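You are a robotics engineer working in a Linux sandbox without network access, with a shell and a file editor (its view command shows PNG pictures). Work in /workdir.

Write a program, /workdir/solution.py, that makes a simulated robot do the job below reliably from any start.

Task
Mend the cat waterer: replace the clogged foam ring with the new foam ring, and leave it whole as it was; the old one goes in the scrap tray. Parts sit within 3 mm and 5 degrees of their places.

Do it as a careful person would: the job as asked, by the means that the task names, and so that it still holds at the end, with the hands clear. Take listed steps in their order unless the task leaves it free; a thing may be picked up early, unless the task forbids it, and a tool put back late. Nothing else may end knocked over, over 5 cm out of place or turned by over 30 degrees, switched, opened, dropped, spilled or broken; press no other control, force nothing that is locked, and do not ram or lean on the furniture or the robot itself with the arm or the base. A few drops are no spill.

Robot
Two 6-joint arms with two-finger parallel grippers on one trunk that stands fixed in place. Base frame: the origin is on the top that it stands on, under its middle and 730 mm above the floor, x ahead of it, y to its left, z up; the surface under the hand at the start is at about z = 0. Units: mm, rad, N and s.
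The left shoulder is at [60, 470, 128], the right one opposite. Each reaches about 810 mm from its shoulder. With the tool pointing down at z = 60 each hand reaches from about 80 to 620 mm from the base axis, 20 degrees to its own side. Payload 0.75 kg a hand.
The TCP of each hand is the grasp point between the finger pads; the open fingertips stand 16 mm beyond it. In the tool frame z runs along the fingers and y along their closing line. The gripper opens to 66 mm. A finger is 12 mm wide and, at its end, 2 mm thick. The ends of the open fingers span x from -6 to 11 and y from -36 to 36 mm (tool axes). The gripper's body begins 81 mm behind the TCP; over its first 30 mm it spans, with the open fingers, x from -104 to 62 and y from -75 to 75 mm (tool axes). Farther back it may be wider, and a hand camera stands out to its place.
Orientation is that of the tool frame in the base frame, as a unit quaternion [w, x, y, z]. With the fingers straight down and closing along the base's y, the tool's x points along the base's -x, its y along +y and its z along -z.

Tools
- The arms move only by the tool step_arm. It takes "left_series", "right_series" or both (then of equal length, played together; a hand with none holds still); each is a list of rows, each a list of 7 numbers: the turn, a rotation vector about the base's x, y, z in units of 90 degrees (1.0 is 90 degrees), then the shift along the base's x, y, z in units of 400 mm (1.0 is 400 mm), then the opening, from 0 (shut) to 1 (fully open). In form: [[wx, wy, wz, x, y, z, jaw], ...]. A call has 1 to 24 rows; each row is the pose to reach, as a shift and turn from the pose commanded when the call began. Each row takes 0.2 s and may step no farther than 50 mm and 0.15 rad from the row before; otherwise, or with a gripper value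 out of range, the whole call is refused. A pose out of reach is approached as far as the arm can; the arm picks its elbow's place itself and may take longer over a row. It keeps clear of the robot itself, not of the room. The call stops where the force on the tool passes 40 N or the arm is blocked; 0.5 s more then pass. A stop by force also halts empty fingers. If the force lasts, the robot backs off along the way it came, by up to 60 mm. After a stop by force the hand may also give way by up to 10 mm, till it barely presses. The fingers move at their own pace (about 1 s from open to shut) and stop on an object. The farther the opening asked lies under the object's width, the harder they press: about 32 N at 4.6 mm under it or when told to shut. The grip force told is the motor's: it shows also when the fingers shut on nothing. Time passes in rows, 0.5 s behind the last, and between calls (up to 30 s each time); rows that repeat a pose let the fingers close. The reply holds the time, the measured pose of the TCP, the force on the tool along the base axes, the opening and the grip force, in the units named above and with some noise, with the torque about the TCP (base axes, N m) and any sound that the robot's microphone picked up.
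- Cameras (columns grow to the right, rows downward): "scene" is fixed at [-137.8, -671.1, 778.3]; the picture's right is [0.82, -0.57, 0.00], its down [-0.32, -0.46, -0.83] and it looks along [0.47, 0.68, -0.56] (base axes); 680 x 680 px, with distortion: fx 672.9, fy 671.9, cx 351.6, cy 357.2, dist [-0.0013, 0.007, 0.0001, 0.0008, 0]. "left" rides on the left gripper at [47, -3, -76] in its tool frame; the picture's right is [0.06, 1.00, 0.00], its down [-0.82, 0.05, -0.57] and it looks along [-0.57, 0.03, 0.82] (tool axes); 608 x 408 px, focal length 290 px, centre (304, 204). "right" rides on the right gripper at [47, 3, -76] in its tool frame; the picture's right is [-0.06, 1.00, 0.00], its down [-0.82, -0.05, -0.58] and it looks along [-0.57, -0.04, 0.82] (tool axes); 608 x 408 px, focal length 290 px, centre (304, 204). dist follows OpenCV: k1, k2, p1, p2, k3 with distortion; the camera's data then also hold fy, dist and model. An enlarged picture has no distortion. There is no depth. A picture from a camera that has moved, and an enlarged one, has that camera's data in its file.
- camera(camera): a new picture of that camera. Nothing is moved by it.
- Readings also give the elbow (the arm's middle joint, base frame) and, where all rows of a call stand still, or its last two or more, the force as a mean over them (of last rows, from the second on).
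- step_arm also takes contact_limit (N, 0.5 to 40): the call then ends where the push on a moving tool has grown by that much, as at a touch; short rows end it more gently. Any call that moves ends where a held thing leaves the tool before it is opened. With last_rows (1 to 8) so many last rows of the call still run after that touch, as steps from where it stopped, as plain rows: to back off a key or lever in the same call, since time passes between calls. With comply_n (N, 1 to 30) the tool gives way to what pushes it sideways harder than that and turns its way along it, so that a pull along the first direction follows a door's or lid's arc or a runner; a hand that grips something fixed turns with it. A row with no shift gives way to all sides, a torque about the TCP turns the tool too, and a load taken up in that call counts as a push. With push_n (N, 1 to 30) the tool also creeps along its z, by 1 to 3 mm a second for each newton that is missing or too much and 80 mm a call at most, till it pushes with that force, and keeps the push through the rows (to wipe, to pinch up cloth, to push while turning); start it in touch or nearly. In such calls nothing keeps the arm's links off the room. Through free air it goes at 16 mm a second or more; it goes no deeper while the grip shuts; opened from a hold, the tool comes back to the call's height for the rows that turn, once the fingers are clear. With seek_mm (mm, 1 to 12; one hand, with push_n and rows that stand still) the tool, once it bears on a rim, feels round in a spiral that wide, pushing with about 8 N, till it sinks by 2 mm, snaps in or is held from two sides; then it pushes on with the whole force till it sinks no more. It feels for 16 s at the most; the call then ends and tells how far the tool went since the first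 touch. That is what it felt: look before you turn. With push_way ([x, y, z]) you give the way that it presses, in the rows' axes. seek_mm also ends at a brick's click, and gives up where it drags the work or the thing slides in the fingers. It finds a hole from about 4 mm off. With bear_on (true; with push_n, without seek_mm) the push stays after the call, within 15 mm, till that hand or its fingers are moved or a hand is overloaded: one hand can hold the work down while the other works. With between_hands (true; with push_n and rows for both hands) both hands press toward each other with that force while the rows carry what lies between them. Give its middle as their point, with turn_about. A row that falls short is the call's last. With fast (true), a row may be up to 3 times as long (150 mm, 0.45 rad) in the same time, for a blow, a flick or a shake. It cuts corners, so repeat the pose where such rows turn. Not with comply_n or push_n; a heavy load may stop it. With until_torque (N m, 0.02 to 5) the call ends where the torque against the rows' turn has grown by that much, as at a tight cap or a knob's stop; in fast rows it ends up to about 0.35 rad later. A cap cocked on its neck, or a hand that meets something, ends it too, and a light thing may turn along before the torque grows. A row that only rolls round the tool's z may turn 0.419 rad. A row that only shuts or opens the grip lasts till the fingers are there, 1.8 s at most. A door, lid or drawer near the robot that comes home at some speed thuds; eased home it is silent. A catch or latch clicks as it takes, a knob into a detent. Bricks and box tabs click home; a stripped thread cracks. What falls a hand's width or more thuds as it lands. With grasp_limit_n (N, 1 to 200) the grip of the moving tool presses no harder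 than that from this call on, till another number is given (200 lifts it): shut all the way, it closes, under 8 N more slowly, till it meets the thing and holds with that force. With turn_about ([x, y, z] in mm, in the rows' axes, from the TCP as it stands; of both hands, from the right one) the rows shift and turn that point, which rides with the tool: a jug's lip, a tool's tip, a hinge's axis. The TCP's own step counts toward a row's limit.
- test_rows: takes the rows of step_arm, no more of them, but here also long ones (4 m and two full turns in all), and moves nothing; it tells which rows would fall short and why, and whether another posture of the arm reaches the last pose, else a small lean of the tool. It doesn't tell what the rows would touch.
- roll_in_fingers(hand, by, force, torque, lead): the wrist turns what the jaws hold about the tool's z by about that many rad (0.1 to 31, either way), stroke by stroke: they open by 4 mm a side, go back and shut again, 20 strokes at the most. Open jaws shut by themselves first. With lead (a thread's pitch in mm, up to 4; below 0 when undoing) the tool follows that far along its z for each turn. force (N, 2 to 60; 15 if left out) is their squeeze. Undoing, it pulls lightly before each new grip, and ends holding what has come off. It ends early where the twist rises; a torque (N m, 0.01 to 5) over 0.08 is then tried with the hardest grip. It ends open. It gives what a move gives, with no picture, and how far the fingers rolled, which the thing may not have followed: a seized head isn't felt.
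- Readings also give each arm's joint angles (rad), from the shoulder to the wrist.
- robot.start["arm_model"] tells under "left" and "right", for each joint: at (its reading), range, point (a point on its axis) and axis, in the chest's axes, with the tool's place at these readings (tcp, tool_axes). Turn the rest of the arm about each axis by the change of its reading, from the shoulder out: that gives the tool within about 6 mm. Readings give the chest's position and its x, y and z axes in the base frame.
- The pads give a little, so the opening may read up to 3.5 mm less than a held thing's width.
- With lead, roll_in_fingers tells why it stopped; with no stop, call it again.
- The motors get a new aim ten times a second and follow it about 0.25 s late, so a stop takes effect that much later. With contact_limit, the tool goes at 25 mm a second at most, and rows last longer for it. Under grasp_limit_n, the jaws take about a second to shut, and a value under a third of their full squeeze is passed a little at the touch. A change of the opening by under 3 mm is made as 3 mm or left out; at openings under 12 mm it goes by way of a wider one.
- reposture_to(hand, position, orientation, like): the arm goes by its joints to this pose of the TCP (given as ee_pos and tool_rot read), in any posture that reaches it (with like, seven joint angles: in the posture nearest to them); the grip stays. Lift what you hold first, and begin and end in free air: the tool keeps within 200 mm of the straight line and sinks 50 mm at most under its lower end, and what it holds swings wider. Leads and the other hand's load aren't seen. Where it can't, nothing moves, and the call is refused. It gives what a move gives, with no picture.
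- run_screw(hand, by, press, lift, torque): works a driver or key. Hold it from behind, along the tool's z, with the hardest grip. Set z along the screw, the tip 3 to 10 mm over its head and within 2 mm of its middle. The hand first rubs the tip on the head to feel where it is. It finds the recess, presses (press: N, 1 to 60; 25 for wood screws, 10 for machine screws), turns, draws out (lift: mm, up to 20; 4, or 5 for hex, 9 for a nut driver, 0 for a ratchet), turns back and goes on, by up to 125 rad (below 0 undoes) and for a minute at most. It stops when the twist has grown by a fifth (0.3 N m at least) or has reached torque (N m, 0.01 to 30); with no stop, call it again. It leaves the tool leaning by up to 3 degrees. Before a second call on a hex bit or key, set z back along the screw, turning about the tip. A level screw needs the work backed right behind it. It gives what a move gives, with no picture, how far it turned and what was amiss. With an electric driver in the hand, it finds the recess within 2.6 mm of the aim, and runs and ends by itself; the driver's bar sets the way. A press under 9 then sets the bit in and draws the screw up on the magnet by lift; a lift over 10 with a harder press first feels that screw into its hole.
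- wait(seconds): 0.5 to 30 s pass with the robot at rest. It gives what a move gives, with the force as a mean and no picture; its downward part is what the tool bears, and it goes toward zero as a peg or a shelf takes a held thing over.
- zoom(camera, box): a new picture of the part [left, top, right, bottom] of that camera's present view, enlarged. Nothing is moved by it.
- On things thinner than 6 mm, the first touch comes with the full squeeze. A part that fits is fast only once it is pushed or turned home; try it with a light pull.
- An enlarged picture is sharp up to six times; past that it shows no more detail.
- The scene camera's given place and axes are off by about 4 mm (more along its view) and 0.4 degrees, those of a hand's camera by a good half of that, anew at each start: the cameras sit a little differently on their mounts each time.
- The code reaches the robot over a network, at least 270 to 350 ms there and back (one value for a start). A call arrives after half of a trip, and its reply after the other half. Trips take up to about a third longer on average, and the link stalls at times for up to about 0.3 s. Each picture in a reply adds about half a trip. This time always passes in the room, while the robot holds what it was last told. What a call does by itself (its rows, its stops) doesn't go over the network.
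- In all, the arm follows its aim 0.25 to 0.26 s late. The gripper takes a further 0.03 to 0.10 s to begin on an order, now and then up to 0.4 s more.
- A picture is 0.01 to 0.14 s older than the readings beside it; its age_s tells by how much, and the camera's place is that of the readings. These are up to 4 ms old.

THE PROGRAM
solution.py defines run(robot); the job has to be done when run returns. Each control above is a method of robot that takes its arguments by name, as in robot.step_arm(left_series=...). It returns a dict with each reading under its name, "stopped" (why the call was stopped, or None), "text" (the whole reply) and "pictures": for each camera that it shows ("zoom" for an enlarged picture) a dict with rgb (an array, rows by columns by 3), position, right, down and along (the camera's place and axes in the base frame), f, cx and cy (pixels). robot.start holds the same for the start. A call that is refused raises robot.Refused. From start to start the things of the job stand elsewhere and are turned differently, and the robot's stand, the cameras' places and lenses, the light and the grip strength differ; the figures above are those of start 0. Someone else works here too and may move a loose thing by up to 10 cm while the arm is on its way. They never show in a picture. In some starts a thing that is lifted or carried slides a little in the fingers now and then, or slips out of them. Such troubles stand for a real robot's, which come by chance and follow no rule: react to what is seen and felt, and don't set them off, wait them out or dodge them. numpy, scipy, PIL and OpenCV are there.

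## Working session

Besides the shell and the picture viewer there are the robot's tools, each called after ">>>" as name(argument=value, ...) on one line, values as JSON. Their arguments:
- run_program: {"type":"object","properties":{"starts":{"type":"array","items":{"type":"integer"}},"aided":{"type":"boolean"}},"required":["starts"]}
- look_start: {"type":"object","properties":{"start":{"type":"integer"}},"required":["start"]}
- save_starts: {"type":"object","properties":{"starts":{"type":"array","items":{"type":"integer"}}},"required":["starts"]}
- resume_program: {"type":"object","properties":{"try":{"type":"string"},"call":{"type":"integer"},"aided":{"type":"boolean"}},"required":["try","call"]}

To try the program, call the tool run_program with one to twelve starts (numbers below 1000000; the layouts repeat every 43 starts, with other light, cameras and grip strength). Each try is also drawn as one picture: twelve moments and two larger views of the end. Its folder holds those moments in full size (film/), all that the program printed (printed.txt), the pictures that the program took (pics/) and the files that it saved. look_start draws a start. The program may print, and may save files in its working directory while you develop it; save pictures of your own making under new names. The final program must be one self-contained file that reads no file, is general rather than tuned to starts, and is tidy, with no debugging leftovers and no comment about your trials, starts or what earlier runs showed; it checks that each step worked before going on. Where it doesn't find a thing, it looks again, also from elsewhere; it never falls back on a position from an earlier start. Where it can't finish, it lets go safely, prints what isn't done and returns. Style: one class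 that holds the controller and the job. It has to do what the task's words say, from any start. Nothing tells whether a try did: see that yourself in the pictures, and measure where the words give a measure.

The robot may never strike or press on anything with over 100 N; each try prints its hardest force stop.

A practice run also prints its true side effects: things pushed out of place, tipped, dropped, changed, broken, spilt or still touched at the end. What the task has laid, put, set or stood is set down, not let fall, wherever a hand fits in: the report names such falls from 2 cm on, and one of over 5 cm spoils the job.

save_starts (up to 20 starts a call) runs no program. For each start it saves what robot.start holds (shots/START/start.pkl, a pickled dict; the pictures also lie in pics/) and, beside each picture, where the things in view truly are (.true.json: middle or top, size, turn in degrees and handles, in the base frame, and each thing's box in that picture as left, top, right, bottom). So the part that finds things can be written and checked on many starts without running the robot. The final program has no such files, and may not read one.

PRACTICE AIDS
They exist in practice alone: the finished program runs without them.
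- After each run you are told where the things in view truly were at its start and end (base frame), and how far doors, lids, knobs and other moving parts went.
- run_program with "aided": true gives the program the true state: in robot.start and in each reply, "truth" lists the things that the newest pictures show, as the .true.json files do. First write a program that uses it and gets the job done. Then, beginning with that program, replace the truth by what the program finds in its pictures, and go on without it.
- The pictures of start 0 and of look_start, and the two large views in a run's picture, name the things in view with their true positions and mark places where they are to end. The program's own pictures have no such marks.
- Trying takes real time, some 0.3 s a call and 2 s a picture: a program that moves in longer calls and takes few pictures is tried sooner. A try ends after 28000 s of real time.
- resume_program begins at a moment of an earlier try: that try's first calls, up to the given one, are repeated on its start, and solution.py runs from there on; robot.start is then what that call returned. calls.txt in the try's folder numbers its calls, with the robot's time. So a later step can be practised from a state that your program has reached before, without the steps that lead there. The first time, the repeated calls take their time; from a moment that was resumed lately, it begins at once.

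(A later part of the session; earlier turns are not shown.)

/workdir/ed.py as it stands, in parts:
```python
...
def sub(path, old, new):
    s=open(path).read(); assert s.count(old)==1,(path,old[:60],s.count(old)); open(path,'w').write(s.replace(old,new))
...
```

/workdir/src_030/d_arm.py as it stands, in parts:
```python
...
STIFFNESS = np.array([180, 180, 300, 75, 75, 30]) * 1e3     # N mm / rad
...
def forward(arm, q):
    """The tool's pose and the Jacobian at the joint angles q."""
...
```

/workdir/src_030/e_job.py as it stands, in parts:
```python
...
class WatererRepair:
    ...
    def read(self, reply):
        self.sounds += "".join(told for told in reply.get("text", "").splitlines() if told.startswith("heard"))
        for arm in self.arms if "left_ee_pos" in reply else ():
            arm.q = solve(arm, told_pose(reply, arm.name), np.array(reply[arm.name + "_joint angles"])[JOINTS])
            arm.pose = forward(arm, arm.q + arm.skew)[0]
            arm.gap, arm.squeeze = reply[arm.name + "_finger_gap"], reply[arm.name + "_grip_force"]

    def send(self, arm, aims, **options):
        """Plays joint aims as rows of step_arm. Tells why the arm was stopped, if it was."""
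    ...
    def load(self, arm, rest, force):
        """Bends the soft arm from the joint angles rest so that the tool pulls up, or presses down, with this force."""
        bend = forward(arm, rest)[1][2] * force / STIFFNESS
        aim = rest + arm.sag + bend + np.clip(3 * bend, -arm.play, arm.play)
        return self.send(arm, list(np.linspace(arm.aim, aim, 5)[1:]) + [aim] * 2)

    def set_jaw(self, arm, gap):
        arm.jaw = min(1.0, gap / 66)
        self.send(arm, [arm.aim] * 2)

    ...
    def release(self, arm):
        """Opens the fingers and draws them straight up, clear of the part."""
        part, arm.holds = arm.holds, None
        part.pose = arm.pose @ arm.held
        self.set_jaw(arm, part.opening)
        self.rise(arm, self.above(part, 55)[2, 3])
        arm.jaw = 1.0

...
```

```bash
cd /workdir && sed -n 360,705p src/e_job.py
```

```text
            yaws = [yaw for yaw in yaws if abs(yaw + heading(part.pose)) < 115 * DEG]
            grips = [part.pose @ hand_pose((0, 0, part.grip), yaw) for yaw in yaws]
        else:
            heights = [min(part.grip, part.top - 8)] + [90, 72, 56] * (part is self.riser)
            points = placed(part.pose, np.outer(heights, [0, 0, 1]))
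            points[:, 2] = np.maximum(points[:, 2], lowest(part, part.pose) + 20)
            ahead = outward(arm, points[0])
            off = (np.arctan2(part.pose[1, 2], part.pose[0, 2]) - ahead + np.pi) % (2 * np.pi) - np.pi
            yaw = ahead + np.clip(off, -160 * DEG, 160 * DEG)
            leans = np.clip(MOST_LEAN - tilt(part.pose), -35 * DEG, 0), 0
            grips = [hand_pose(point, yaw, lean) for lean in leans for point in points]
        return self.roomiest([grip @ frame((-PAD, 0, 0)) for grip in grips], part)

    def hold_down(self):
        """Bears down on the waterer with the right hand's shut fingers: on the steel top, else on the basin's rim."""
        arm, centre = self.right, self.basin.pose[:3, 3]
        radius, height, back = (48, 73.5, 0) if self.lid in self.stack else (80, 69.5, 14)
        yaw = outward(arm, centre) + 25 * DEG       # a straight wrist would lock
        goal = frame(centre, (0, 0, yaw)) @ hand_pose((-radius, 0, height), 0, 66 * DEG)
        goal = goal @ frame((-PAD - 4.6 - 0.19 * back, 0, back - 16))
        arm.jaw = 0.0
        self.move(arm, moved(goal, (-60 * np.cos(yaw), -60 * np.sin(yaw), 70)), moved(goal, (0, 0, 30)))
        self.settle(arm, moved(goal, (0, 0, 14)), 2)
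        if abs(self.lower(arm, goal, 10, slack=5)) > 7:
            raise InterruptedError("The right hand did not come to rest on the waterer")
        self.bearing = arm.q
        self.load(arm, self.bearing, -20)

    def let_up(self):
        if self.bearing is not None:
            rest, self.bearing = self.bearing, None
            self.load(self.right, rest, 0)
            self.move(self.right, moved(self.right.pose, (0, 0, 20)), step=5)
            self.make_way_for(self.left)

    def pull_loose(self, part):
        """Pulls harder and harder till the hand rises, and checks that the part has come along."""
        arm, rest, start = self.left, self.left.q, self.left.pose[2, 3]
        for force in range(6, 43, 6):
            if self.load(arm, rest, force) or arm.pose[2, 3] > start + 14:
                break
        if arm.pose[2, 3] < start + 14 or not self.gauge(arm):
            self.load(arm, arm.q, 0)
            self.release(arm)
            raise InterruptedError(f"The {part.name} did not come loose")

    def unseen(self, arm):
        """How far the pump may hang below the part in the hand: the riser tube can draw it out, and hides it."""
        return self.riser.foot - self.pump.foot if arm.holds is self.riser else 0

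    def note_pump(self):
        """From now on, takes the riser tube and the pump on it as one part."""
        both = joined([self.pump, self.riser])
        vars(self.riser).update(edges=both.edges, solids=both.solids, walls=both.walls, foot=self.pump.foot)
        self.stack.remove(self.pump)
        self.parts.remove(self.pump)

    def clear_level(self, arm):
        """The height of the tool at which what it holds passes over everything."""
        hangs = arm.pose[2, 3] - lowest(arm.holds, arm.pose @ arm.held) + self.unseen(arm) / 2
        return BOARD + (136 if self.riser in self.stack else 100) + hangs

    def grasp(self, arm, part):
        """Grips a part that has just been found, and lifts it clear."""
        fast = part in self.stack and part in self.push_fits
        if fast:
            self.hold_down()
        for _ in range(3):
            before, grip = part.pose, self.grip_on(arm, part)
            hover = at_height(grip, self.above(part, 45)[2, 3])
            self.travel(arm, hover, max(arm.pose[2, 3], hover[2, 3]))
            if not self.sight(self.look(arm), part, 15):
                raise InterruptedError(f"The {part.name} is no longer where it was")
            if norm(between(before, part.pose)[:3]) < 5:
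                break
        goal, arm.jaw = self.grip_on(arm, part), part.opening / 66
        self.settle(arm, at_height(goal, hover[2, 3] - 8), 1.5)
        if self.lower(arm, goal, 0, limit=8) > 3:
            raise InterruptedError(f"The fingers met something on their way round the {part.name}")
        self.settle(arm, goal, 1.3)
        self.set_jaw(arm, part.pinch)
        for tighter in 0.8, 1.6:
            if arm.squeeze < 0.4:
                self.set_jaw(arm, part.opening)
                self.set_jaw(arm, max(0, part.pinch - tighter))
        if not -6 < part.width - arm.gap < (6 if tilt(part.pose) < UPRIGHT else 0.6 * part.width):
            raise InterruptedError(f"The grip on the {part.name} failed")
        arm.jaw = min(arm.jaw, arm.gap / 66)    # fingers that went past the opening asked must not go back to it
        arm.holds, arm.held, arm.gripped = part, inv(arm.pose) @ part.pose, arm.gap
        if fast:
            self.pull_loose(part)
        if part in self.stack:
            self.stack.remove(part)
            part.heading = heading(part.pose)
        self.rise(arm, self.clear_level(arm), moved(goal, (0, 0, 25)))
        if arm.squeeze < 0.4:
            self.check_hold(arm)
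        self.let_up()

    def stand_up(self, arm, part):
        """Takes a part that has fallen over and sets it down as nearly upright as the wrist can turn it."""
        self.grasp(arm, part)
        lean = np.arctan2(-arm.pose[2, 0], -arm.pose[2, 2])
        lean = min(MOST_LEAN, lean + tilt(part.pose))
        place = np.r_[self.free_spot(part, [self.left, arm])[:2, 3], BOARD]
        yaws = outward(arm, place) + np.radians([30, -30, 60, -60, 90, -90])
        hands = [resting(part, hand_pose(place, yaw, lean) @ arm.held, place) @ inv(arm.held) for yaw in yaws]
        self.set_down(arm, self.roomiest(hands, part) @ arm.held)

    def nearest(self, part):
        """The left arm if it reaches a part with the fingers down, else the nearer one."""
        return min(self.arms, key=lambda arm: max(distance(arm, part.pose), REACH + 15))

    def take(self, part):
        """Finds a part, stands it up or brings it nearer if need be, and lifts it with the left hand."""
        for _ in range(6):
            arm = self.nearest(part)
            arm.jaw = 1.0
            self.make_way_for(arm)
            self.find(arm, part)
            if arm is not self.nearest(part):
                continue
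            if tilt(part.pose) > UPRIGHT:
                print(f"The {part.name} has fallen over.")
                self.stand_up(arm, part)
                continue
            near = distance(self.left, part.pose) < REACH + 15
            self.grasp(arm, part)
            if near:
                return
            self.put_aside(arm)
        raise InterruptedError(f"The {part.name} does not stand within reach")

    def gauge(self, arm):
        """Measures how the part sits between the fingers."""
        shape = squashed(arm.holds, arm.gap, arm.held[1, :3]) if arm.holds.pinch else arm.holds
        pose, quality = locate_loose(self.look(arm), shape, arm.pose @ arm.held, 8, IN_HAND)
        if quality > GOOD:
            arm.held = inv(arm.pose) @ pose
        return quality > GOOD

    def check_hold(self, arm):
        """Gauges the part in the hand. Fingers that hardly close on a ring don't feel its loss, so that is seen."""
        if not self.gauge(arm) and arm.squeeze < 0.4:
            self.note_slip(arm)

    def release(self, arm):
        """Opens the fingers and draws them straight up, clear of the part."""
        part, arm.holds = arm.holds, None
        part.pose = arm.pose @ arm.held
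        self.set_jaw(arm, part.opening)
        self.rise(arm, self.above(part, 55)[2, 3])
        arm.jaw = 1.0

    def set_down(self, arm, spot):
        """Lowers the part in the hand to this pose till it touches, lets go, and looks where it has come to rest."""
        part, unseen = arm.holds, self.unseen(arm)
        self.travel(arm, moved(spot @ inv(arm.held), (0, 0, 30 + unseen)), self.clear_level(arm), step=25)
        self.check_hold(arm)
        goal = spot @ inv(arm.held)
        self.move(arm, moved(goal, (0, 0, 9 + unseen)), step=5)
        left = self.lower(arm, goal, 18, slack=4)
        if unseen and left > unseen - 16:
            self.note_pump()
        elif left > 12:
            self.clutter[np.abs(FLOOR_X - goal[0, 3]).argmin(), np.abs(FLOOR_Y - goal[1, 3]).argmin()] += 500
            raise InterruptedError(f"Something lies under the {part.name}")
        self.release(arm)
        if tilt(part.pose) > UPRIGHT:
            part.pose = stood(part, part.pose, lowest(part, part.pose))
        if tilt(spot) > DEG or not self.sight(self.look(arm), part, 15):
            self.find(arm, part)

    def stand_at(self, arm, spot):
        """Stands the part in the hand on a spot, turned as it is or as leaves the hand room."""
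        turns = heading(arm.pose @ arm.held) + np.radians([0, 30, -30, 60, -60])
        hands = [spot @ frame(turn=(0, 0, turn)) @ inv(arm.held) for turn in turns]
        self.set_down(arm, self.roomiest(hands, arm.holds) @ arm.held)

    def put_aside(self, arm):
        spot = self.free_spot(arm.holds, [self.left, arm])
        if tilt(arm.pose @ arm.held) < 2 * UPRIGHT:
            return self.stand_at(arm, spot)
        self.set_down(arm, resting(arm.holds, arm.pose @ arm.held, np.r_[spot[:2, 3], BOARD]))

    def push_home(self, most):
        """Presses down harder and harder, till a snap is heard or the fingers slide."""
        arm, rest, start = self.left, self.left.q, self.left.pose[2, 3]
        for force in range(6, most + 1, 6):
            if "snap" in self.sounds or arm.pose[2, 3] < start - 8 or self.load(arm, rest, -force):
                break
        if arm.q is not rest:
            self.load(arm, arm.q, 0)

    def press(self, part):
        """Presses a part onto its seat with the fingertips on its top."""
        arm = self.left
        top = frame((0, 0, part.top))
        off = between(self.basin.pose @ top, part.pose @ top)[:3] * [1, 1, 0]
        goal = moved(self.basin.pose @ top @ hand_pose((PAD, 0, 16)), off)
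        arm.jaw = 0.0 if part in self.push_fits else (part.width - 10) / 66
        self.travel(arm, moved(goal, (0, 0, 35)))
        self.settle(arm, moved(goal, (0, 0, 25)), 1.5)
        self.lower(arm, goal, 4)
        if part in self.push_fits:
            self.push_home(42)
        self.move(arm, moved(goal, (0, 0, 40)), step=10)
        arm.jaw = 1.0

    def sits(self, part):
        """Looks whether a part of the waterer is in its place."""
        self.find(self.left, part)
        middle = frame((0, 0, (part.foot + part.top) / 2))
        off = inv(self.basin.pose @ middle) @ part.pose @ middle
        return norm(off[:2, 3]) < 2.6 and off[2, 3] < 2.6 and tilt(off) < 3 * DEG

    def insert(self, seat):
        """Lowers the part in the hand onto its seat. Tells whether it got there without catching."""
        arm, part = self.left, self.left.holds
        entry = (122 if self.riser in self.stack else 51) + 7 - part.foot
        self.travel(arm, moved(seat @ inv(arm.held), (0, 0, entry + 8)), self.clear_level(arm), step=25)
        self.check_hold(arm)
        goal = seat @ inv(arm.held)
        self.settle(arm, moved(goal, (0, 0, entry)), 0.7)
        self.sounds = ""
        if part in self.push_fits or part.pinch:
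            return self.lower(arm, goal, 6, slack=4) < 8
        if self.lower(arm, moved(goal, (0, 0, 2)), 0) > 3:
            return False
        self.settle(arm, moved(goal, (0, 0, 0.5)), 0.6, contact_limit=10)      # pressed down, a loose disc would shift
        return True

    def put_in(self, part):
        """Puts the part in the hand in its place in the waterer, and checks that it sits there."""
        seat = self.basin.pose @ frame(turn=(0, 0, part.heading - heading(self.basin.pose)))
        if part in (self.carbon, self.lid):
            seat = moved(seat, between(seat, self.stack[-1].pose)[:3] * [0.3, 0.3, 0])
        if part is self.riser and self.pump not in self.stack:      # the pump has to pass through the ring
            seat = moved(seat, between(seat, self.new_ring.pose)[:3] * [1, 1, 0])
        if not any(self.insert(moved(seat, (x, y, 0))) for x, y in ((0, 0), (0, 0), (-1, 0.7), (0, -1.2), (1, 0.7))):
            raise InterruptedError(f"The {part.name} catches above its place")
        if part in self.push_fits:
            self.push_home(24)
        self.stack.append(part)
        self.release(self.left)
        for pressed in False, True:
            if self.sits(part) and (part not in self.push_fits or "snap" in self.sounds):
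                return
            if not pressed:
                self.press(part)
        raise InterruptedError(f"The {part.name} is not in its place")

    # ------------------------------------------------------------ the job

    def take_off(self, part):
        if self.left.holds is None:
            self.take(part)
        self.put_aside(self.left)

    def is_scrapped(self):
        return self.old_ring not in self.stack and norm(between(self.old_ring.pose, self.scrap)[:2]) < 30

    def scrap_old_ring(self):
        if self.left.holds:
            self.put_aside(self.left)
        self.find_scrap_tray()
        self.take(self.old_ring)
        self.stand_at(self.left, at_height(self.scrap, BOARD + 4 - self.old_ring.foot))
        self.find_scrap_tray()
        if not self.is_scrapped():
            raise InterruptedError("The clogged foam ring is not in the scrap tray")

    def put_on(self, part):
        if part in self.stack:
            self.take(part)
        for arm in self.arms:
            if arm.holds:
                self.put_aside(arm)
        if part is self.new_ring or self.retrying:
            self.make_way_for(self.left)
            self.find(self.left, self.stack[-1])
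        self.take(part)
        self.put_in(part)

    def withdraw(self):
        """Opens the empty hands and raises both, so that a step can begin anew."""
        for arm in self.arms:
            if arm is self.right and self.bearing is not None:
                self.let_up()
            elif arm.holds:
                self.rise(arm, self.clear_level(arm))
            else:
                self.set_jaw(arm, arm.gap + 20)
                self.rise(arm, BOARD + 180)
                arm.jaw = 1.0

    def attempt(self, step, *parts):
        for count in range(6):
            self.retrying = count > 0
            try:
                if self.retrying:
                    self.withdraw()
                return step(*parts)
            except (InterruptedError, self.robot.Refused) as trouble:
                print(f"{trouble}.")
        raise RuntimeError("a step failed again and again")

    def go_to_rest(self):
        for arm in self.arms:
            if arm.holds:
                self.put_aside(arm)
            self.travel(arm, arm.rest)

    def give_up(self):
        """Lets go of what the hands hold, on a free spot or else right below them, and raises them."""
        for arm in self.arms:
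            with contextlib.suppress(RuntimeError, InterruptedError, self.robot.Refused):
                self.withdraw()
                if arm.holds:
                    self.put_aside(arm)
            with contextlib.suppress(InterruptedError, self.robot.Refused):
                if arm.holds:
                    self.lower(arm, at_height(arm.pose, BOARD), 0)
                    self.release(arm)
        with contextlib.suppress(RuntimeError):
            self.attempt(self.go_to_rest)

    def mend(self):
        above_ring = self.parts[4:]
        steps = [("find the things", self.survey)]
        steps += [(f"take off the {part.name}", self.take_off, part) for part in reversed(above_ring)]
        steps += [("put the clogged foam ring in the scrap tray", self.scrap_old_ring)]
        steps += [(f"put on the {part.name}", self.put_on, part) for part in [self.new_ring] + above_ring]
        steps += [("take the hands clear", self.go_to_rest)]
        try:
            while steps:
                self.attempt(*steps[0][1:])
                steps.pop(0)
            print("The waterer is mended.")
        except RuntimeError as reason:
            print(f"Stopped, since {reason}. Not done:", "; ".join(step[0] for step in steps) + ".")
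            self.give_up()


def run(robot):
    WatererRepair(robot).mend()
```

```bash
cd /workdir && cat src/c_vision.py src/z_dev.py build.sh bm.py
```

```text
# ---------------------------------------------------------------- pictures

def make_view(picture):
    """A picture with its camera's pose, and a mask of the pixels that count."""
    rgb = np.ascontiguousarray(picture["rgb"], np.uint8)
    pose = frame_of_axes(picture["position"], [picture["right"], picture["down"], picture["along"]])
    return SimpleNamespace(rgb=rgb, pose=pose, f=float(picture["f"]), maps={},
                           centre=np.array([picture["cx"], picture["cy"]]) - 0.5,
                           free=np.ones(rgb.shape[:2], np.float32))


def project(view, points):
    local = (points - view.pose[:3, 3]) @ view.pose[:3, :3]
    return local[..., :2] / np.maximum(local[..., 2:], 1.0) * view.f + view.centre


def sample(image, pixels):
    """The values of an image at these pixels; zero outside it."""
    flat = np.clip(pixels, -9, 9999).reshape(-1, 2).astype(np.float32)
    values = cv2.remap(image, np.resize(flat, (len(flat) // 1000 + 1, 1000, 2)), None, cv2.INTER_LINEAR)
    return values.reshape(-1, *image.shape[2:])[:len(flat)].reshape(pixels.shape[:-1] + image.shape[2:])


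def slopes(view, blur):
    """The structure tensor of the picture's colours, relative to the brightness around."""
    if blur not in view.maps:
        smooth = cv2.GaussianBlur(view.rgb.astype(np.float32), (0, 0), blur)
        dx, dy = (cv2.Sobel(smooth, -1, i, 1 - i, scale=blur / 8) for i in (1, 0))
        gain = view.free / (cv2.GaussianBlur(smooth.mean(2), (0, 0), 8) + 30) ** 2
        view.maps[blur] = np.dstack([(dx * dx).mean(2), (dx * dy).mean(2), (dy * dy).mean(2)]) * gain[..., None]
    return view.maps[blur]


def contrast(view, pixels, normals, blur):
    """How strongly the colour changes across these normals."""
    tensor, nx, ny = sample(slopes(view, blur), pixels), normals[..., 0], normals[..., 1]
    across = tensor[..., 0] * nx * nx + 2 * tensor[..., 1] * nx * ny + tensor[..., 2] * ny * ny
    along = tensor[..., 0] + tensor[..., 2] - across
    return np.sqrt(np.maximum(across - 2 * along, 0))


def colour_mask(view, name):
    """The pixels of this colour. Pale colours also count where the picture is overexposed."""
    if name not in view.maps:
        hue, width, least = COLOURS[name]
        hsv = cv2.cvtColor(cv2.GaussianBlur(view.rgb, (0, 0), 0.8).astype(np.float32) / 255, cv2.COLOR_RGB2HSV)
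        near = np.abs((hsv[..., 0] - hue + 180) % 360 - 180) < width
        washed_out = (hsv[..., 2] > 0.92) & (least < 0.38)
        view.maps[name] = (near & (hsv[..., 1] > least) & (hsv[..., 2] > 0.08) | washed_out) * view.free
    return view.maps[name]


def hidden(solids, points, eye):
    """Which points these solid rings hide from the eye."""
    ray, out = eye - points, np.zeros(len(points), bool)
    rise = np.where(np.abs(ray[:, 2]) < 1e-6, 1e-6, ray[:, 2])
    nearest = -(points[:, :2] * ray[:, :2]).sum(1) / ((ray[:, :2] ** 2).sum(1) + 1e-9)
    for r0, r1, z0, z1 in solids:
        ends = np.sort((np.array([[z0 + 0.6], [z1 - 0.6]]) - points[:, 2]) / rise, axis=0).clip(0, 1)
        a, b, c = (norm(points[:, :2] + ray[:, :2] * s[:, None], axis=1) for s in (*ends, nearest.clip(*ends)))
        out |= (ends[1] > ends[0]) & (c < r1 - 0.3) & (np.maximum(a, b) > r0 + 0.3)
    return out


def outline(view, shape, pose, edges, others=()):
    """Of these edges and the shape's walls, the points that nothing hides, and their normals in the picture."""
    eye = placed(inv(pose), view.pose[:3, 3])
    for r, z0, z1 in shape.walls if edges is not shape.pattern else ():
        side = np.arccos(min(1, r / (norm(eye[:2]) + 1e-6)))
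        for a in np.arctan2(eye[1], eye[0]) + np.array([side, -side] if side > 0.5 else []):
            x, y = r * np.cos(a), r * np.sin(a)
            edges = np.vstack([edges, line((x, y, z0), (x, y, z1), int(z1 - z0) // 3)])
    edges = edges[~hidden(shape.solids, edges[:, :3], eye)]
    for solids, place in others:
        local = inv(place)
        edges = edges[~hidden(solids, placed(local @ pose, edges[:, :3]), placed(local, view.pose[:3, 3]))]
    points = edges[:, :3]
    way = project(view, placed(pose, points + 0.1 * edges[:, 3:])) - project(view, placed(pose, points))
    return points, way[:, ::-1] * [-1, 1] / (norm(way, axis=1, keepdims=True) + 1e-9)


def without(view, parts):
    """The same view, in which the edges of these parts don't count."""
    free = view.free.copy()
    for part in parts:
        others = [(other.solids, other.pose) for other in parts if other is not part]
        points, _ = outline(view, part, part.pose, np.vstack([part.edges, part.pattern]), others)
        for pixel in project(view, placed(part.pose, points)).clip(-99, 9999).round().astype(int).tolist():
            cv2.circle(free, pixel, 3, 0, -1)
    return SimpleNamespace(**{**vars(view), "free": free, "maps": {}})


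def search(view, shape, pose, shifts, others, blur):
    """The shift of a pose at which the shape's plain edges and colours fit best, and how well."""
    points, normals = outline(view, shape, pose, shape.edges, others)
    score = np.ones(len(shifts))
    for name, spots in shape.tints:
        pixels = project(view, placed(pose, spots) + shifts[:, None])
        share = sample(colour_mask(view, name), pixels).sum(1) / (sample(view.free, pixels).sum(1) + 1)
        score *= np.minimum(1, 2 * share)
    keep, thin = score > 0.3, slice(None, None, len(points) // 200 + 1)
    if not keep.any() or len(points) < 8:
        return 0.0, pose
    pixels = project(view, placed(pose, points[thin]) + shifts[keep, None])
    strength, seen = contrast(view, pixels, normals[thin], blur), sample(view.free, pixels).sum(1)
    score = score[keep] * (strength / (strength + 0.03)).sum(1) / (seen + 0.25 * pixels.shape[1])
    return score.max(), moved(pose, shifts[keep][score.argmax()])


def align_pattern(view, shape, pose, others):
    """The pose turned about its axis, by the least angle, till its slots, spokes or petals fit."""
    def score(turned):
        points, normals = outline(view, shape, turned, shape.pattern, others)
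        pixels = project(view, placed(turned, points))[:, None] + normals[:, None] * span(1.5, 0.75)[:, None]
        strength = contrast(view, pixels, normals[:, None], 0.8)
        return (strength / (strength + 0.05)).sum() / (sample(view.free, pixels).sum() + 25)
    return max((pose @ frame(turn=(0, 0, a)) for a in span(np.pi / shape.fold, DEG)), key=score)


def match(view, shape, pose, reach, others):
    """For each edge point in sight, how far off along its normal the picture shows an edge, and how clearly."""
    points, normals = outline(view, shape, pose, np.vstack([shape.edges, shape.pattern]), others)
    pixels = project(view, placed(pose, points))
    seen = sample(view.free, pixels) > 0.99
    points, normals, pixels, steps = points[seen], normals[seen], pixels[seen], span(reach + 0.5, 0.5)
    strength = contrast(view, pixels[:, None] + normals[:, None] * steps[:, None], normals[:, None], 0.8)
    before, here, after = strength[:, :-2], strength[:, 1:-1], strength[:, 2:]
    clear = ((here >= before) & (here > after) & (here > 0.006)) * here / (here + 0.02)
    best = np.arange(len(points)), (clear * np.exp(-(steps[1:-1] / reach) ** 2)).argmax(1)
    bend = np.minimum(before[best] - 2 * here[best] + after[best], -1e-9)
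    off = steps[1:-1][best[1]] + np.clip(0.25 * (before[best] - after[best]) / bend, -0.5, 0.5)
    return points, normals, off, clear[best]


def refine(view, shape, pose, spread, others=(), reaches=(5, 3, 2, 1.5), prior=None):
    """Fits a pose to the picture's edges; spread tells how far (mm, rad) it may be off its prior.
    Gives the pose and the share of the outline that the picture bears out."""
    middle = frame((0, 0, shape.edges[:, 2].mean()))
    pose, prior = pose @ middle, (pose if prior is None else prior) @ middle
    spread, quality = np.array(spread, float), 0.0
    for reach in reaches:
        points, normals, off, clear = match(view, shape, pose @ inv(middle), reach, others)
        if len(points) < 20:
            return pose @ inv(middle), 0.0
        points = points - middle[:3, 3]

        def across(candidate):
            return (project(view, placed(candidate, points)) * normals).sum(1)
        target = across(pose) + off
        nudges = np.diag([0.1, 0.1, 0.1, 1e-3, 1e-3, 1e-3])
        slope = np.array([(across(moved(pose, n[:3], n[3:])) - across(pose)) / n.sum() for n in nudges]).T
        for _ in range(5):
            miss = target - across(pose)
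            weight = clear ** 2 / (1 + (4 * miss / reach) ** 2) * min(1, 150 / len(points))
            step = np.linalg.solve(slope.T * weight @ slope + np.diag(spread ** -2),
                                   slope.T * weight @ miss + between(pose, prior) / spread ** 2)
            pose = moved(pose, step[:3], step[3:])
        quality = (np.minimum(1, 2 * clear) * np.exp(-(miss / 0.8) ** 2)).sum() / (len(points) + 10)
    return pose @ inv(middle), quality


def scan(view, shape, guess, reach, rise, others, blur=1.6):
    """Searches within reach of a guess, tile by tile, since the outline changes with the line of sight."""
    step = 1.4 * blur * norm(placed(guess, shape.edges[:, :3]).mean(0) - view.pose[:3, 3]) / view.f
    count = int(np.ceil(reach / 45))
    tiles = (np.arange(count) * 2 + 1 - count) * reach / count
    shifts = grid(span(reach / count, step), span(reach / count, step), span(rise, 2 * step))
    return [search(view, shape, moved(guess, tile), shifts, others, blur) for tile in grid(tiles, tiles, [0])]


def best_of(finds, count):
    return [pose for score, pose in sorted(finds, key=lambda find: -find[0])[:count] if score > 0]


def locate(view, shape, guess, reach, spread, others=()):
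    """The pose of a shape within reach of a guess, and the share of its outline that the picture bears out."""
    middle = frame((0, 0, shape.edges[:, 2].mean()))

    def fit(pose, reaches):
        pose = align_pattern(view, shape, pose, others) if shape.fold else pose
        turn = frame(turn=(0, 0, heading(inv(guess) @ pose)))
        prior = moved(guess @ turn, between(guess @ middle, pose @ middle)[:3] * [1, 1, 0])
        return refine(view, shape, pose, spread, others, reaches, prior)
    fits = [fit(pose, (5, 3, 2, 1.5)) for pose in best_of(scan(view, shape, guess, reach, spread[2], others), 3)]
    best, quality = max(fits + [(guess, 0.0)], key=lambda found: found[1])
    for _ in range(4):      # circles one within another mislead the fit, so it is also begun nearer, farther and tipped
        if not 0.2 < quality < 0.85:
            break
        ray, before = (best @ middle - view.pose)[:3, 3], quality
        tip = ray * [1, 1, 0] / norm(ray[:2]) * spread[4]
        nudges = [np.r_[ray * 0.02, 0, 0, 0], np.r_[0, 0, 0, np.cross(tip, [0, 0, 1])], np.r_[0, 0, 0, tip]]
        for nudge in [sign * nudge for nudge in nudges for sign in (-1, 1)] + [np.zeros(6)]:
            start = moved(best @ middle, nudge[:3], nudge[3:]) @ inv(middle)
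            best, quality = max((best, quality), fit(start, (2.5, 2, 1.5)), key=lambda found: found[1])
        if quality < before + 0.01:
            break
    return best, quality


def locate_loose(view, shape, guess, reach, spread, others=()):
    """Locates a shape that may also have tipped, or lie higher or lower than it should."""
    pose, quality = locate(view, shape, guess, reach, spread, others)
    if quality < 0.6:
        other, rival = locate(view, shape, guess, reach, TIPPED, others)
        if rival > quality + 0.08:
            return other, rival
    return pose, quality


def locate_fallen(view, part, places, known):
    """Locates a part that may lie at any slant, within reach of one of these places and at about its height.
    What the known parts hide of it, and what the picture doesn't show, counts against a fit."""
    view, others = without(view, known), [(other.solids, other.pose) for other in known]
    turns = [np.zeros(3)] + [slant * DEG * np.array([np.cos(a), np.sin(a), 0]) for slant in part.slants
                             for a in span(np.pi, 0.3 / np.sin(slant * DEG))[1:]]
    fits, edges = [(part.pose, 0.0)], np.vstack([part.edges, part.pattern])
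    for place, reach in places:
        guesses = [resting(part, frame(turn=turn), place) for turn in turns]
        finds = [find for guess in guesses for find in scan(view, part, guess, reach, 0, others, 2.2)]
        for guess in best_of(finds, 6):
            pose, quality = locate(view, part, guess, 4, FALLEN, others)
            shown = sample(view.free, project(view, placed(pose, outline(view, part, pose, edges, others)[0]))).sum()
            fits.append((pose, quality * np.sqrt(shown / len(outline(view, part, pose, edges)[0]))))
    return max(fits, key=lambda found: found[1])


def locate_scrap_tray(view):
    """The pose of the red tray's rim, or None."""
    xs, ys = np.arange(-100, 800, 2.0), np.arange(-500, 900, 2.0)
    red = sample(colour_mask(view, "red"), project(view, grid(xs, ys, [30]))).reshape(len(xs), -1) > 0.5
    red = cv2.morphologyEx(red.astype(np.uint8), cv2.MORPH_CLOSE, np.ones((5, 5)))
    best, pose = 0.8, None
    for blob in cv2.findContours(red, cv2.RETR_EXTERNAL, cv2.CHAIN_APPROX_SIMPLE)[0]:
        (j, i), size, _ = cv2.minAreaRect(blob)
        short, long = 2 * min(size), 2 * max(size)
        fill = 4 * cv2.contourArea(cv2.convexHull(blob)) / (short * long + 1)
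        if 85 < short < 145 and 105 < long < 165 and fill > best:
            best, pose = fill, frame((xs[0] + 2 * i, ys[0] + 2 * j, 30))
    return pose


def map_clutter(views, waterer):
    """For each cell of the bench, how far the views show it as other than bare and even: 0 to 1."""
    cells, total, count = grid(FLOOR_X, FLOOR_Y, [BOARD / 2]), 0.1, 0.1
    for view in views:
        pixels, tensor = project(view, cells), slopes(view, 1.6)
        behind = hidden([(0, 95, 0, 85), (0, 35, 0, 145)], cells - waterer[:3, 3], (view.pose - waterer)[:3, 3])
        seen = sample(view.free, pixels) * ~behind
        total = total + seen * np.clip(np.sqrt(sample(tensor[..., 0] + tensor[..., 2], pixels)) / 0.03 - 0.7, 0, 1)
        count = count + seen
    return (total / count).reshape(len(FLOOR_X), -1).astype(np.float32)




# ================================================================ development harness (not part of the final file)
import pickle, sys, traceback, json, time
np.set_printoptions(precision=1, suppress=True, linewidth=220)
TRACE = open('trace.txt', 'w') if not globals().get('OFFLINE') else sys.stdout
_print = print
def T(*a): _print(*a, file=TRACE, flush=True)
def print(*a):
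    T('!!', *a)
    if TRACE is not sys.stdout: _print(*a)
class Break(BaseException): pass
class Tape:
    brk = False
    """Logs every call; first replays the calls of an earlier run from its log."""
    def __init__(s, robot, replay=None, upto=0):
        s.r, s.log, s.n, s.upto, s.truth, s.last = robot, [], 0, upto, {}, None
        s.Refused = getattr(robot, 'Refused', KeyError)
        s.old = pickle.load(open(f'/workdir/runs/{replay}/log.pkl', 'rb')) if replay else None
        s.start = s.keep('start', {}, s.thaw(s.old[0][2]) if replay else dict(robot.start))
    def thaw(s, r):
        r = dict(r); r['pictures'] = {k: {**p, 'rgb': cv2.imdecode(p['png'], 1)} for k, p in r.get('pictures', {}).items()}; return r
    def keep(s, name, kw, r):
        o = dict(r); o['pictures'] = {k: {**{a: b for a, b in p.items() if a != 'rgb'}, 'png': p['png'] if 'png' in p else cv2.imencode('.png', np.asarray(p['rgb'], np.uint8))[1]} for k, p in (r.get('pictures') or {}).items()}
        s.log.append((name, kw, o))
        if 'left_ee_pos' in r: s.last = r
        if o['pictures']: s.truth = {t['name']: t for t in r.get('truth') or []}
        return r
    def __getattr__(s, name):
        def call(**kw):
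            if s.brk and s.n == s.upto: s.brk = False; raise Break()
            s.n += 1
            if s.old and s.n <= s.upto:
                if s.n >= len(s.old): raise SystemExit('end of log')
                assert s.old[s.n][0] == name, (s.n, s.old[s.n][0], name)
                return s.keep(name, s.old[s.n][1], s.thaw(s.old[s.n][2]))
            if s.r is None: raise SystemExit('end of replay')
            return s.keep(name, kw, getattr(s.r, name)(**kw))
        return call
    def save(s): pickle.dump(s.log, open('log.pkl', 'wb'))
def instrument(job, tape):
    g = globals(); depth = [0]
    def where(): return '/'.join(f.name for f in traceback.extract_stack() if f.name in vars(WatererRepair) and f.name not in ('mend', 'send', 'attempt'))
    send = job.send
    def traced(arm, aims, **kw):
        try: return send(arm, aims, **kw)
        finally:
            r = tape.last; extra = [l for l in r['text'].split('\n') if not l.startswith(('left_', 'right_', 'time', 'chest', 'stopped')) and 'joints allow' not in l]
            T(tape.n, arm.name[0].upper(), where(), arm.pose[:3, 3], 'F', r.get(arm.name + '_mean force') or r[arm.name + '_force'], 'gap', arm.gap, r[arm.name + '_grip_force'], (r['stopped'] or '').replace('stopped in ', '').replace('the force on the tool changed by as much as was asked', 'touch')[:60], *extra)
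    job.send = traced
    def wrap(name):
        f = g[name]
        def w(view, shape, *a, **k):
            depth[0] += 1
            try: pose, q = f(view, shape, *a, **k)
            finally: depth[0] -= 1
            if not depth[0]:
                t = next((t for n, t in tape.truth.items() if shape.name in n and 'leaflet' not in n), None); e = ''
                if t and 'centre' in t:
                    ref = next((p for p in job.parts if p.name == shape.name), job.basin)
                    e = 'err %s true yaw %s tilt %s' % (placed(pose, np.array([0, 0, (ref.foot + ref.top) / 2])) - t['centre'], t.get('yaw'), t.get('tilt'))
                T(tape.n, '  see', name, shape.name, pose[:3, 3], np.degrees([-pose[1, 2], pose[0, 2], heading(pose)]), 'q %.2f' % q, e)
                if g.get('SEEN') is not None: SEEN.append((tape.n, SimpleNamespace(**vars(view)), shape, pose, q, a, k))
            return pose, q
        g[name] = w
    wrap('locate'); wrap('refine'); wrap('locate_fallen')
def dev(robot, replay=None, upto=0, body=None, after=None):
    tape = Tape(robot, replay, upto); job = WatererRepair(tape); instrument(job, tape); globals()['JOB'] = job
    tape.brk = bool(after)
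    try:
        try: (body or WatererRepair.mend)(job)
        except Break: after(job, tape)
    except Exception: T(traceback.format_exc()[-1500:]); print(traceback.format_exc()[-120:])
    finally:
        if robot is not None: tape.save()
    for a in job.arms: T(a.name, 'skew', a.skew * 1e3, 'mount', a.mount, "play", a.play * 1e3)
    print('calls', tape.n, 'time', tape.last['time'])
    return job

def mishaps(plan):
    """plan: {(part name, nth lift): (dx, dy, height of lowest point or None, lean deg, yaw deg)}: the hand drops the part there"""
    def body(job):
        let_up, count = job.let_up, {}
        def hook():
            let_up()
            for arm in job.arms:
                part = arm.holds
                if part is None or not any(f.name == 'grasp' for f in traceback.extract_stack()): continue
                count[part.name] = count.get(part.name, 0) + 1
                what = plan.get((part.name, count[part.name]))
                if not what: continue
                dx, dy, z, lean, yaw = what
                goal = moved(arm.pose, (dx, dy, 0))
                if lean: goal = hand_pose(goal[:3, 3], outward(arm, goal[:3, 3]) + yaw * DEG, lean * DEG)
                job.move(arm, goal)
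                if z: job.move(arm, moved(goal, (0, 0, z - lowest(part, goal @ arm.held))), step=10)
                print('DROP', part.name, what)
                arm.holds = None; job.set_jaw(arm, 66); job.move(arm, moved(arm.pose, (0, 0, 60))); arm.holds = part; job.note_slip(arm)
        job.let_up = hook; job.mend()
    return body
#!/bin/bash
# usage: build.sh [final | 'python tail']
cd /workdir
cat src/a_base.py src/b_parts.py src/c_vision.py src/d_arm.py src/e_job.py > final.py
if [ "$1" = final ]; then cp final.py solution.py; else cat final.py src/z_dev.py > solution.py; echo "${1:-def run(robot): dev(robot)}" >> solution.py; fi
python3 -m py_compile solution.py
python3 chk.py
import pickle,glob,sys,re,numpy as np
for d in sorted(sum((glob.glob(f'runs/{p}*') for p in sys.argv[1:]),[])):
    L=pickle.load(open(d+'/log.pkl','rb')); W={}
    for l in open(d+'/trace.txt'):
        m=re.match(r'(\d+) ([LR]) (\S+)',l)
        if m: W[int(m[1])]=m[2]+' '+'/'.join(x for x in m[3].split('/')[-3:] if x!='move')
    last=None; out=[]
    for i,(n,k,o) in enumerate(L):
        for t in o.get('truth') or []:
            if 'basin' in t['name']:
                c=np.array(t['centre'][:2])
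                if last is not None and np.linalg.norm(c-last)>1.5: out.append(f"{i} {W.get(i,n)} {(c-last).astype(int).tolist()}"); last=c
                if last is None: last=c
    print(d[5:],'; '.join(out))
```

```bash
cd /workdir && python3 bm.py 030 026 && ls runs | tail -20 && cat tr.sh
```

```text
026_start10 
026_start2 306 L insert/lower [0, 2]
026_start3 203 L put_in/push_home/load [-2, 3]
026_start4 123 L take/pull_loose/load [0, 2]
026_start5 116 L take_off/take [2, -1]
026_start7 
026_start8 
026_start9 
030_start18 182 L put_in/push_home/load [-1, 2]
030_start21 207 L put_in/push_home/load [-4, 4]
030_start26 
030_start27 233 L put_in/push_home/load [-2, 3]
028_start11
028_start12
028_start13
028_start14
029_start15
029_start16
029_start18
029_start19
029_start20
029_start21
029_start22
029_start23
029_start24
029_start25
029_start26
029_start27
030_start18
030_start21
030_start26
030_start27
#!/bin/bash
# tr.sh run from to : compact trace
awk -v a=${2:-0} -v b=${3:-99999} '{n=($1+0>0)?$1+0:n} n>=a && n<=b' /workdir/runs/$1*/trace.txt | grep -v '^  File\|^    [a-z~^]' | sed 's/take_off\///; s/true yaw/ty/; s/scrap_old_ring\///; s/put_on\///; s/  see locate/ see/; s/  see refine/ ref/; s/\/move / /; s/; the commanded.*//; s/ (\(left\|right\) hand)//; s/  */ /g; s/\[ /[/g' | cut -c1-170
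```

```bash
cd /workdir && ./tr.sh 030_start21 196 214; echo; ./tr.sh 030_start27 224 238; echo; ./tr.sh 030_start18 175 186
```

```text
196 L take/grasp/lower [446.3 469.3 77.9] F [-0.5, -0.6, 1.9] gap 35.7 0.1 
197 L take/grasp/set_jaw [446.2 469.6 77.4] F [0.07, 0.3, 1.68] gap 14.5 33.1 
198 L take/grasp/rise [444.8 467.7 195. ] F [0.2, 0.7, -2.8] gap 14.5 33.3 
199 L put_in/insert/travel [364.4 150.5 139.8] F [0.2, 0.1, 1.9] gap 14.5 32.3 
200 see riser tube [361.8 152.2 32.2] [0.7 -0.6 -0.2] q 0.66 err [-1. -2.9 -0.3] ty -90.0 tilt 1
201 L put_in/insert/settle [364.3 147. 134.5] F [0.1, -0.7, 1.6] gap 14.5 33.3 
202 L put_in/insert/lower [363.5 146.8 117.3] F [0.7, -0.8, -1.7] gap 14.5 32.9 row 8: touch
203 L put_in/push_home/load [361.3 147.5 117.9] F [0.76, -2.15, -0.3] gap 14.5 32.9 
204 L put_in/push_home/load [361.3 147.2 116.9] F [0.15, -0.96, 9.05] gap 14.5 32.8 
205 L put_in/push_home/load [361.1 147.2 116.6] F [1.61, -2.55, 16.16] gap 14.5 33.0 
206 L put_in/push_home/load [362.7 147.1 115.8] F [5.07, -3.85, 20.48] gap 14.5 32.7 heard: snap
207 L put_in/push_home/load [359.8 150.3 116.8] F [-1.56, 1.92, -9.85] gap 14.8 33.0 
208 L put_in/release/set_jaw [359.9 150.4 116.8] F [0.26, -0.02, -2.5] gap 35.7 0.0 
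209 L put_in/release/rise [358.8 151.8 181.7] F [0.2, -0.8, -2.5] gap 35.7 0.1 
210 L put_in/sits/find/travel [316. 151. 207.3] F [3.0, -3.4, 1.9] gap 65.8 0.0 
211 see waterer [355.7 151.6 7.8] [-0. 0.1 0. ] q 0.66 err [-0.2 -2.4 -1.2] ty -90.0 tilt 0
211 ref waterer [355.6 151.6 7.8] [-0. 0.2 0. ] q 0.69 err [-0.3 -2.3 -1.2] ty -90.0 tilt 0
211 see riser tube [355.7 151.6 7.9] [-0. 0.1 -0. ] q 0.69 err [-0.2 -2.3 -1.6] ty -91.0 tilt 0
212 L take/find/travel [49.6 249.2 127.5] F [0.5, -0.4, 1.1] gap 65.8 0.2 
213 see filter tray [89.9 243.6 -49.5] [-0.2 0. 9.3] q 0.80 err [-0.1 0.9 0.5] ty -90.0 tilt 0
214 L take/grasp/travel [94.1 243.2 77.2] F [-0.5, 0.3, 1.0] gap 65.8 0.2 

224 L put_in/insert/travel [361.6 139.9 178.3] F [0.6, -0.6, 0.8] gap 14.6 32.3 
225 see riser tube [358.7 140.8 62.4] [0.3 0.6 -0.7] q 0.58 err [-0.6 -7.6 -18.6] ty -92.0 tilt 0
225 see riser tube [358.7 140.8 62.3] [0.3 0.6 -0.6] q 0.58 err [-0.6 -7.6 -18.7] ty -92.0 tilt 0
226 L put_in/insert/settle [364.2 141.1 173. ] F [4.5, -4.0, 0.1] gap 14.6 32.7 
227 L put_in/insert/settle [363.7 141.4 173.6] F [4.5, -3.3, -0.3] gap 14.6 33.0 
228 L put_in/insert/lower [362.3 140.2 123.3] F [-2.2, 1.8, 0.8] gap 14.6 33.3 row 17: touch
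229 L put_in/push_home/load [360.8 141.5 124.7] F [-2.15, 1.3, -2.01] gap 14.6 33.4 
230 L put_in/push_home/load [360.4 141.2 123.3] F [-2.11, 1.99, 5.88] gap 14.6 33.2 
231 L put_in/push_home/load [360.5 140.9 123.1] F [0.37, 0.0, 13.75] gap 14.6 32.7 
232 L put_in/push_home/load [361.3 141.8 121.9] F [0.09, -0.04, 17.66] gap 14.6 32.4 heard: snap
233 L put_in/push_home/load [360.8 143.1 128.1] F [-2.31, 2.35, -10.52] gap 14.6 33.1 
234 L put_in/release/set_jaw [361. 143.7 127.8] F [0.2, -0.05, -0.96] gap 35.6 0.1 
235 L put_in/release/rise [361.5 143.8 192.2] F [0.1, -0.6, -2.4] gap 35.6 0.0 
236 L put_in/sits/find/travel [320.4 143.6 212.2] F [3.6, -2.5, 2.4] gap 66.0 0.1 
237 see waterer [358.1 146. 7.5] [-0.1 0.2 0. ] q 0.62 err [0.3 -6.9 -1.5] ty -90.0 tilt 0
237 ref waterer [358.1 146. 7.5] [-0.1 0.3 0. ] q 0.63 err [0.3 -6.9 -1.5] ty -90.0 tilt 0
237 see riser tube [358. 146.1 8. ] [-0. 0.2 -0. ] q 0.59 err [0.2 -6.9 -18. ] ty -93.0 tilt 0
237 see riser tube [357.9 146.1 7.9] [-0.1 0.3 -0. ] q 0.59 err [0.2 -6.9 -18.1] ty -93.0 tilt 0
238 L take/find/travel [58.9 252.8 118.8] F [0.0, 0.4, 0.9] gap 66.0 0.0 

175 see riser tube [353.5 152. 31.5] [0.9 -1.9 0.5] q 0.67 err [-9.2 -1.2 -1. ] ty -101.0 tilt 2
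176 L put_in/insert/settle [355.4 148.4 135.5] F [-2.4, 2.8, -0.9] gap 14.3 33.1 
177 L put_in/insert/lower [355.6 148.3 117.8] F [-1.2, 0.0, 7.3] gap 14.3 32.5 row 8: touch
178 L put_in/push_home/load [354.8 149.1 117.7] F [0.81, -1.16, 5.69] gap 14.3 32.9 
179 L put_in/push_home/load [354.5 149.3 117.3] F [0.74, -1.65, 15.13] gap 14.3 32.8 
180 L put_in/push_home/load [354.5 149.4 117.2] F [0.51, -1.38, 19.27] gap 14.3 32.6 
181 L put_in/push_home/load [354.7 149. 116.2] F [2.84, -3.81, 22.99] gap 14.3 33.3 heard: snap
182 L put_in/push_home/load [353.1 150.8 116.8] F [-1.66, 1.56, -8.41] gap 14.3 33.0 
183 L put_in/release/set_jaw [352.9 150.2 116.9] F [-1.21, 0.98, -2.41] gap 36.3 0.1 
184 L put_in/release/rise [352.9 149.8 174.6] F [0.0, -0.6, -2.1] gap 36.3 0.0 
185 L put_in/sits/find/travel [309.3 149.7 208.9] F [3.4, -3.4, 1.0] gap 66.0 0.0 
186 see waterer [350. 150.5 7.7] [-0.1 0.1 0. ] q 0.68 err [-8.9 -1.5 -1.3] ty -90.0 tilt 0
186 ref waterer [349.9 150.5 7.7] [-0. 0.2 0. ] q 0.69 err [-9. -1.4 -1.3] ty -90.0 tilt 0
186 see riser tube [349.9 150.5 7.7] [-0.1 0.2 -0. ] q 0.70 err [-8.9 -1.4 -1.8] ty -103.0 tilt 0
```

```bash
cd /workdir && cat ed.py && python3 - <<'E'
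from ed import *
sub(E,'''            arm.gap, arm.squeeze = reply[arm.name + "_finger_gap"], reply[arm.name + "_grip_force"]
''','''            arm.gap, arm.squeeze, arm.force = (reply[arm.name + key] for key in ("_finger_gap", "_grip_force", "_force"))
''')
sub(E,'''    def set_jaw(self, arm, gap):''','''    def relax(self, arm):
        """Eases the aim till the tool bears next to no force."""
        for _ in range(3):
            if norm(arm.force) > 4:
                self.send(arm, [arm.aim + 0.8 * (arm.force @ forward(arm, arm.q)[1][:3]) / STIFFNESS] * 3)

    def set_jaw(self, arm, gap):''')
sub(E,'''            self.load(arm, arm.q, 0)
            self.release(arm)''','''            self.relax(arm)
            self.release(arm)''')
sub(E,'''        if arm.q is not rest:
            self.load(arm, arm.q, 0)
''','''        self.relax(arm)
''')
E
./build.sh
```

```text
import re
def sub(path, old, new):
    s=open(path).read(); assert s.count(old)==1,(path,old[:60],s.count(old)); open(path,'w').write(s.replace(old,new))
def method(name,new,path='src/e_job.py'):
    s=open(path).read()
    m=re.search(r'    def %s\(.*?\n(?=\n    (def |@|# ---)|\n\ndef )'%name,s,re.S); assert m,name
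    open(path,'w').write(s[:m.start()]+new.strip('\n')+'\n'+s[m.end():])
def func(name,new,path):
    s=open(path).read()
    m=re.search(r'^def %s\(.*?\n(?=\n\n|\Z)'%name,s,re.S|re.M); assert m,name
    open(path,'w').write(s[:m.start()]+new.strip('\n')+'\n'+s[m.end():])
A,B,C,D,E=['src/'+n+'.py' for n in ('a_base','b_parts','c_vision','d_arm','e_job')]
long 607 arm.gap, arm.squeeze, arm.force = (reply[arm.name 
```

```bash
cd /workdir && python3 - <<'E'
from ed import *
sub(E,'''            arm.gap, arm.squeeze, arm.force = (reply[arm.name + key] for key in ("_finger_gap", "_grip_force", "_force"))
''','''            arm.gap, arm.squeeze = reply[arm.name + "_finger_gap"], reply[arm.name + "_grip_force"]
            arm.force = np.array(reply[arm.name + "_force"])
''')
E
./build.sh
```

```text
(no output)
```

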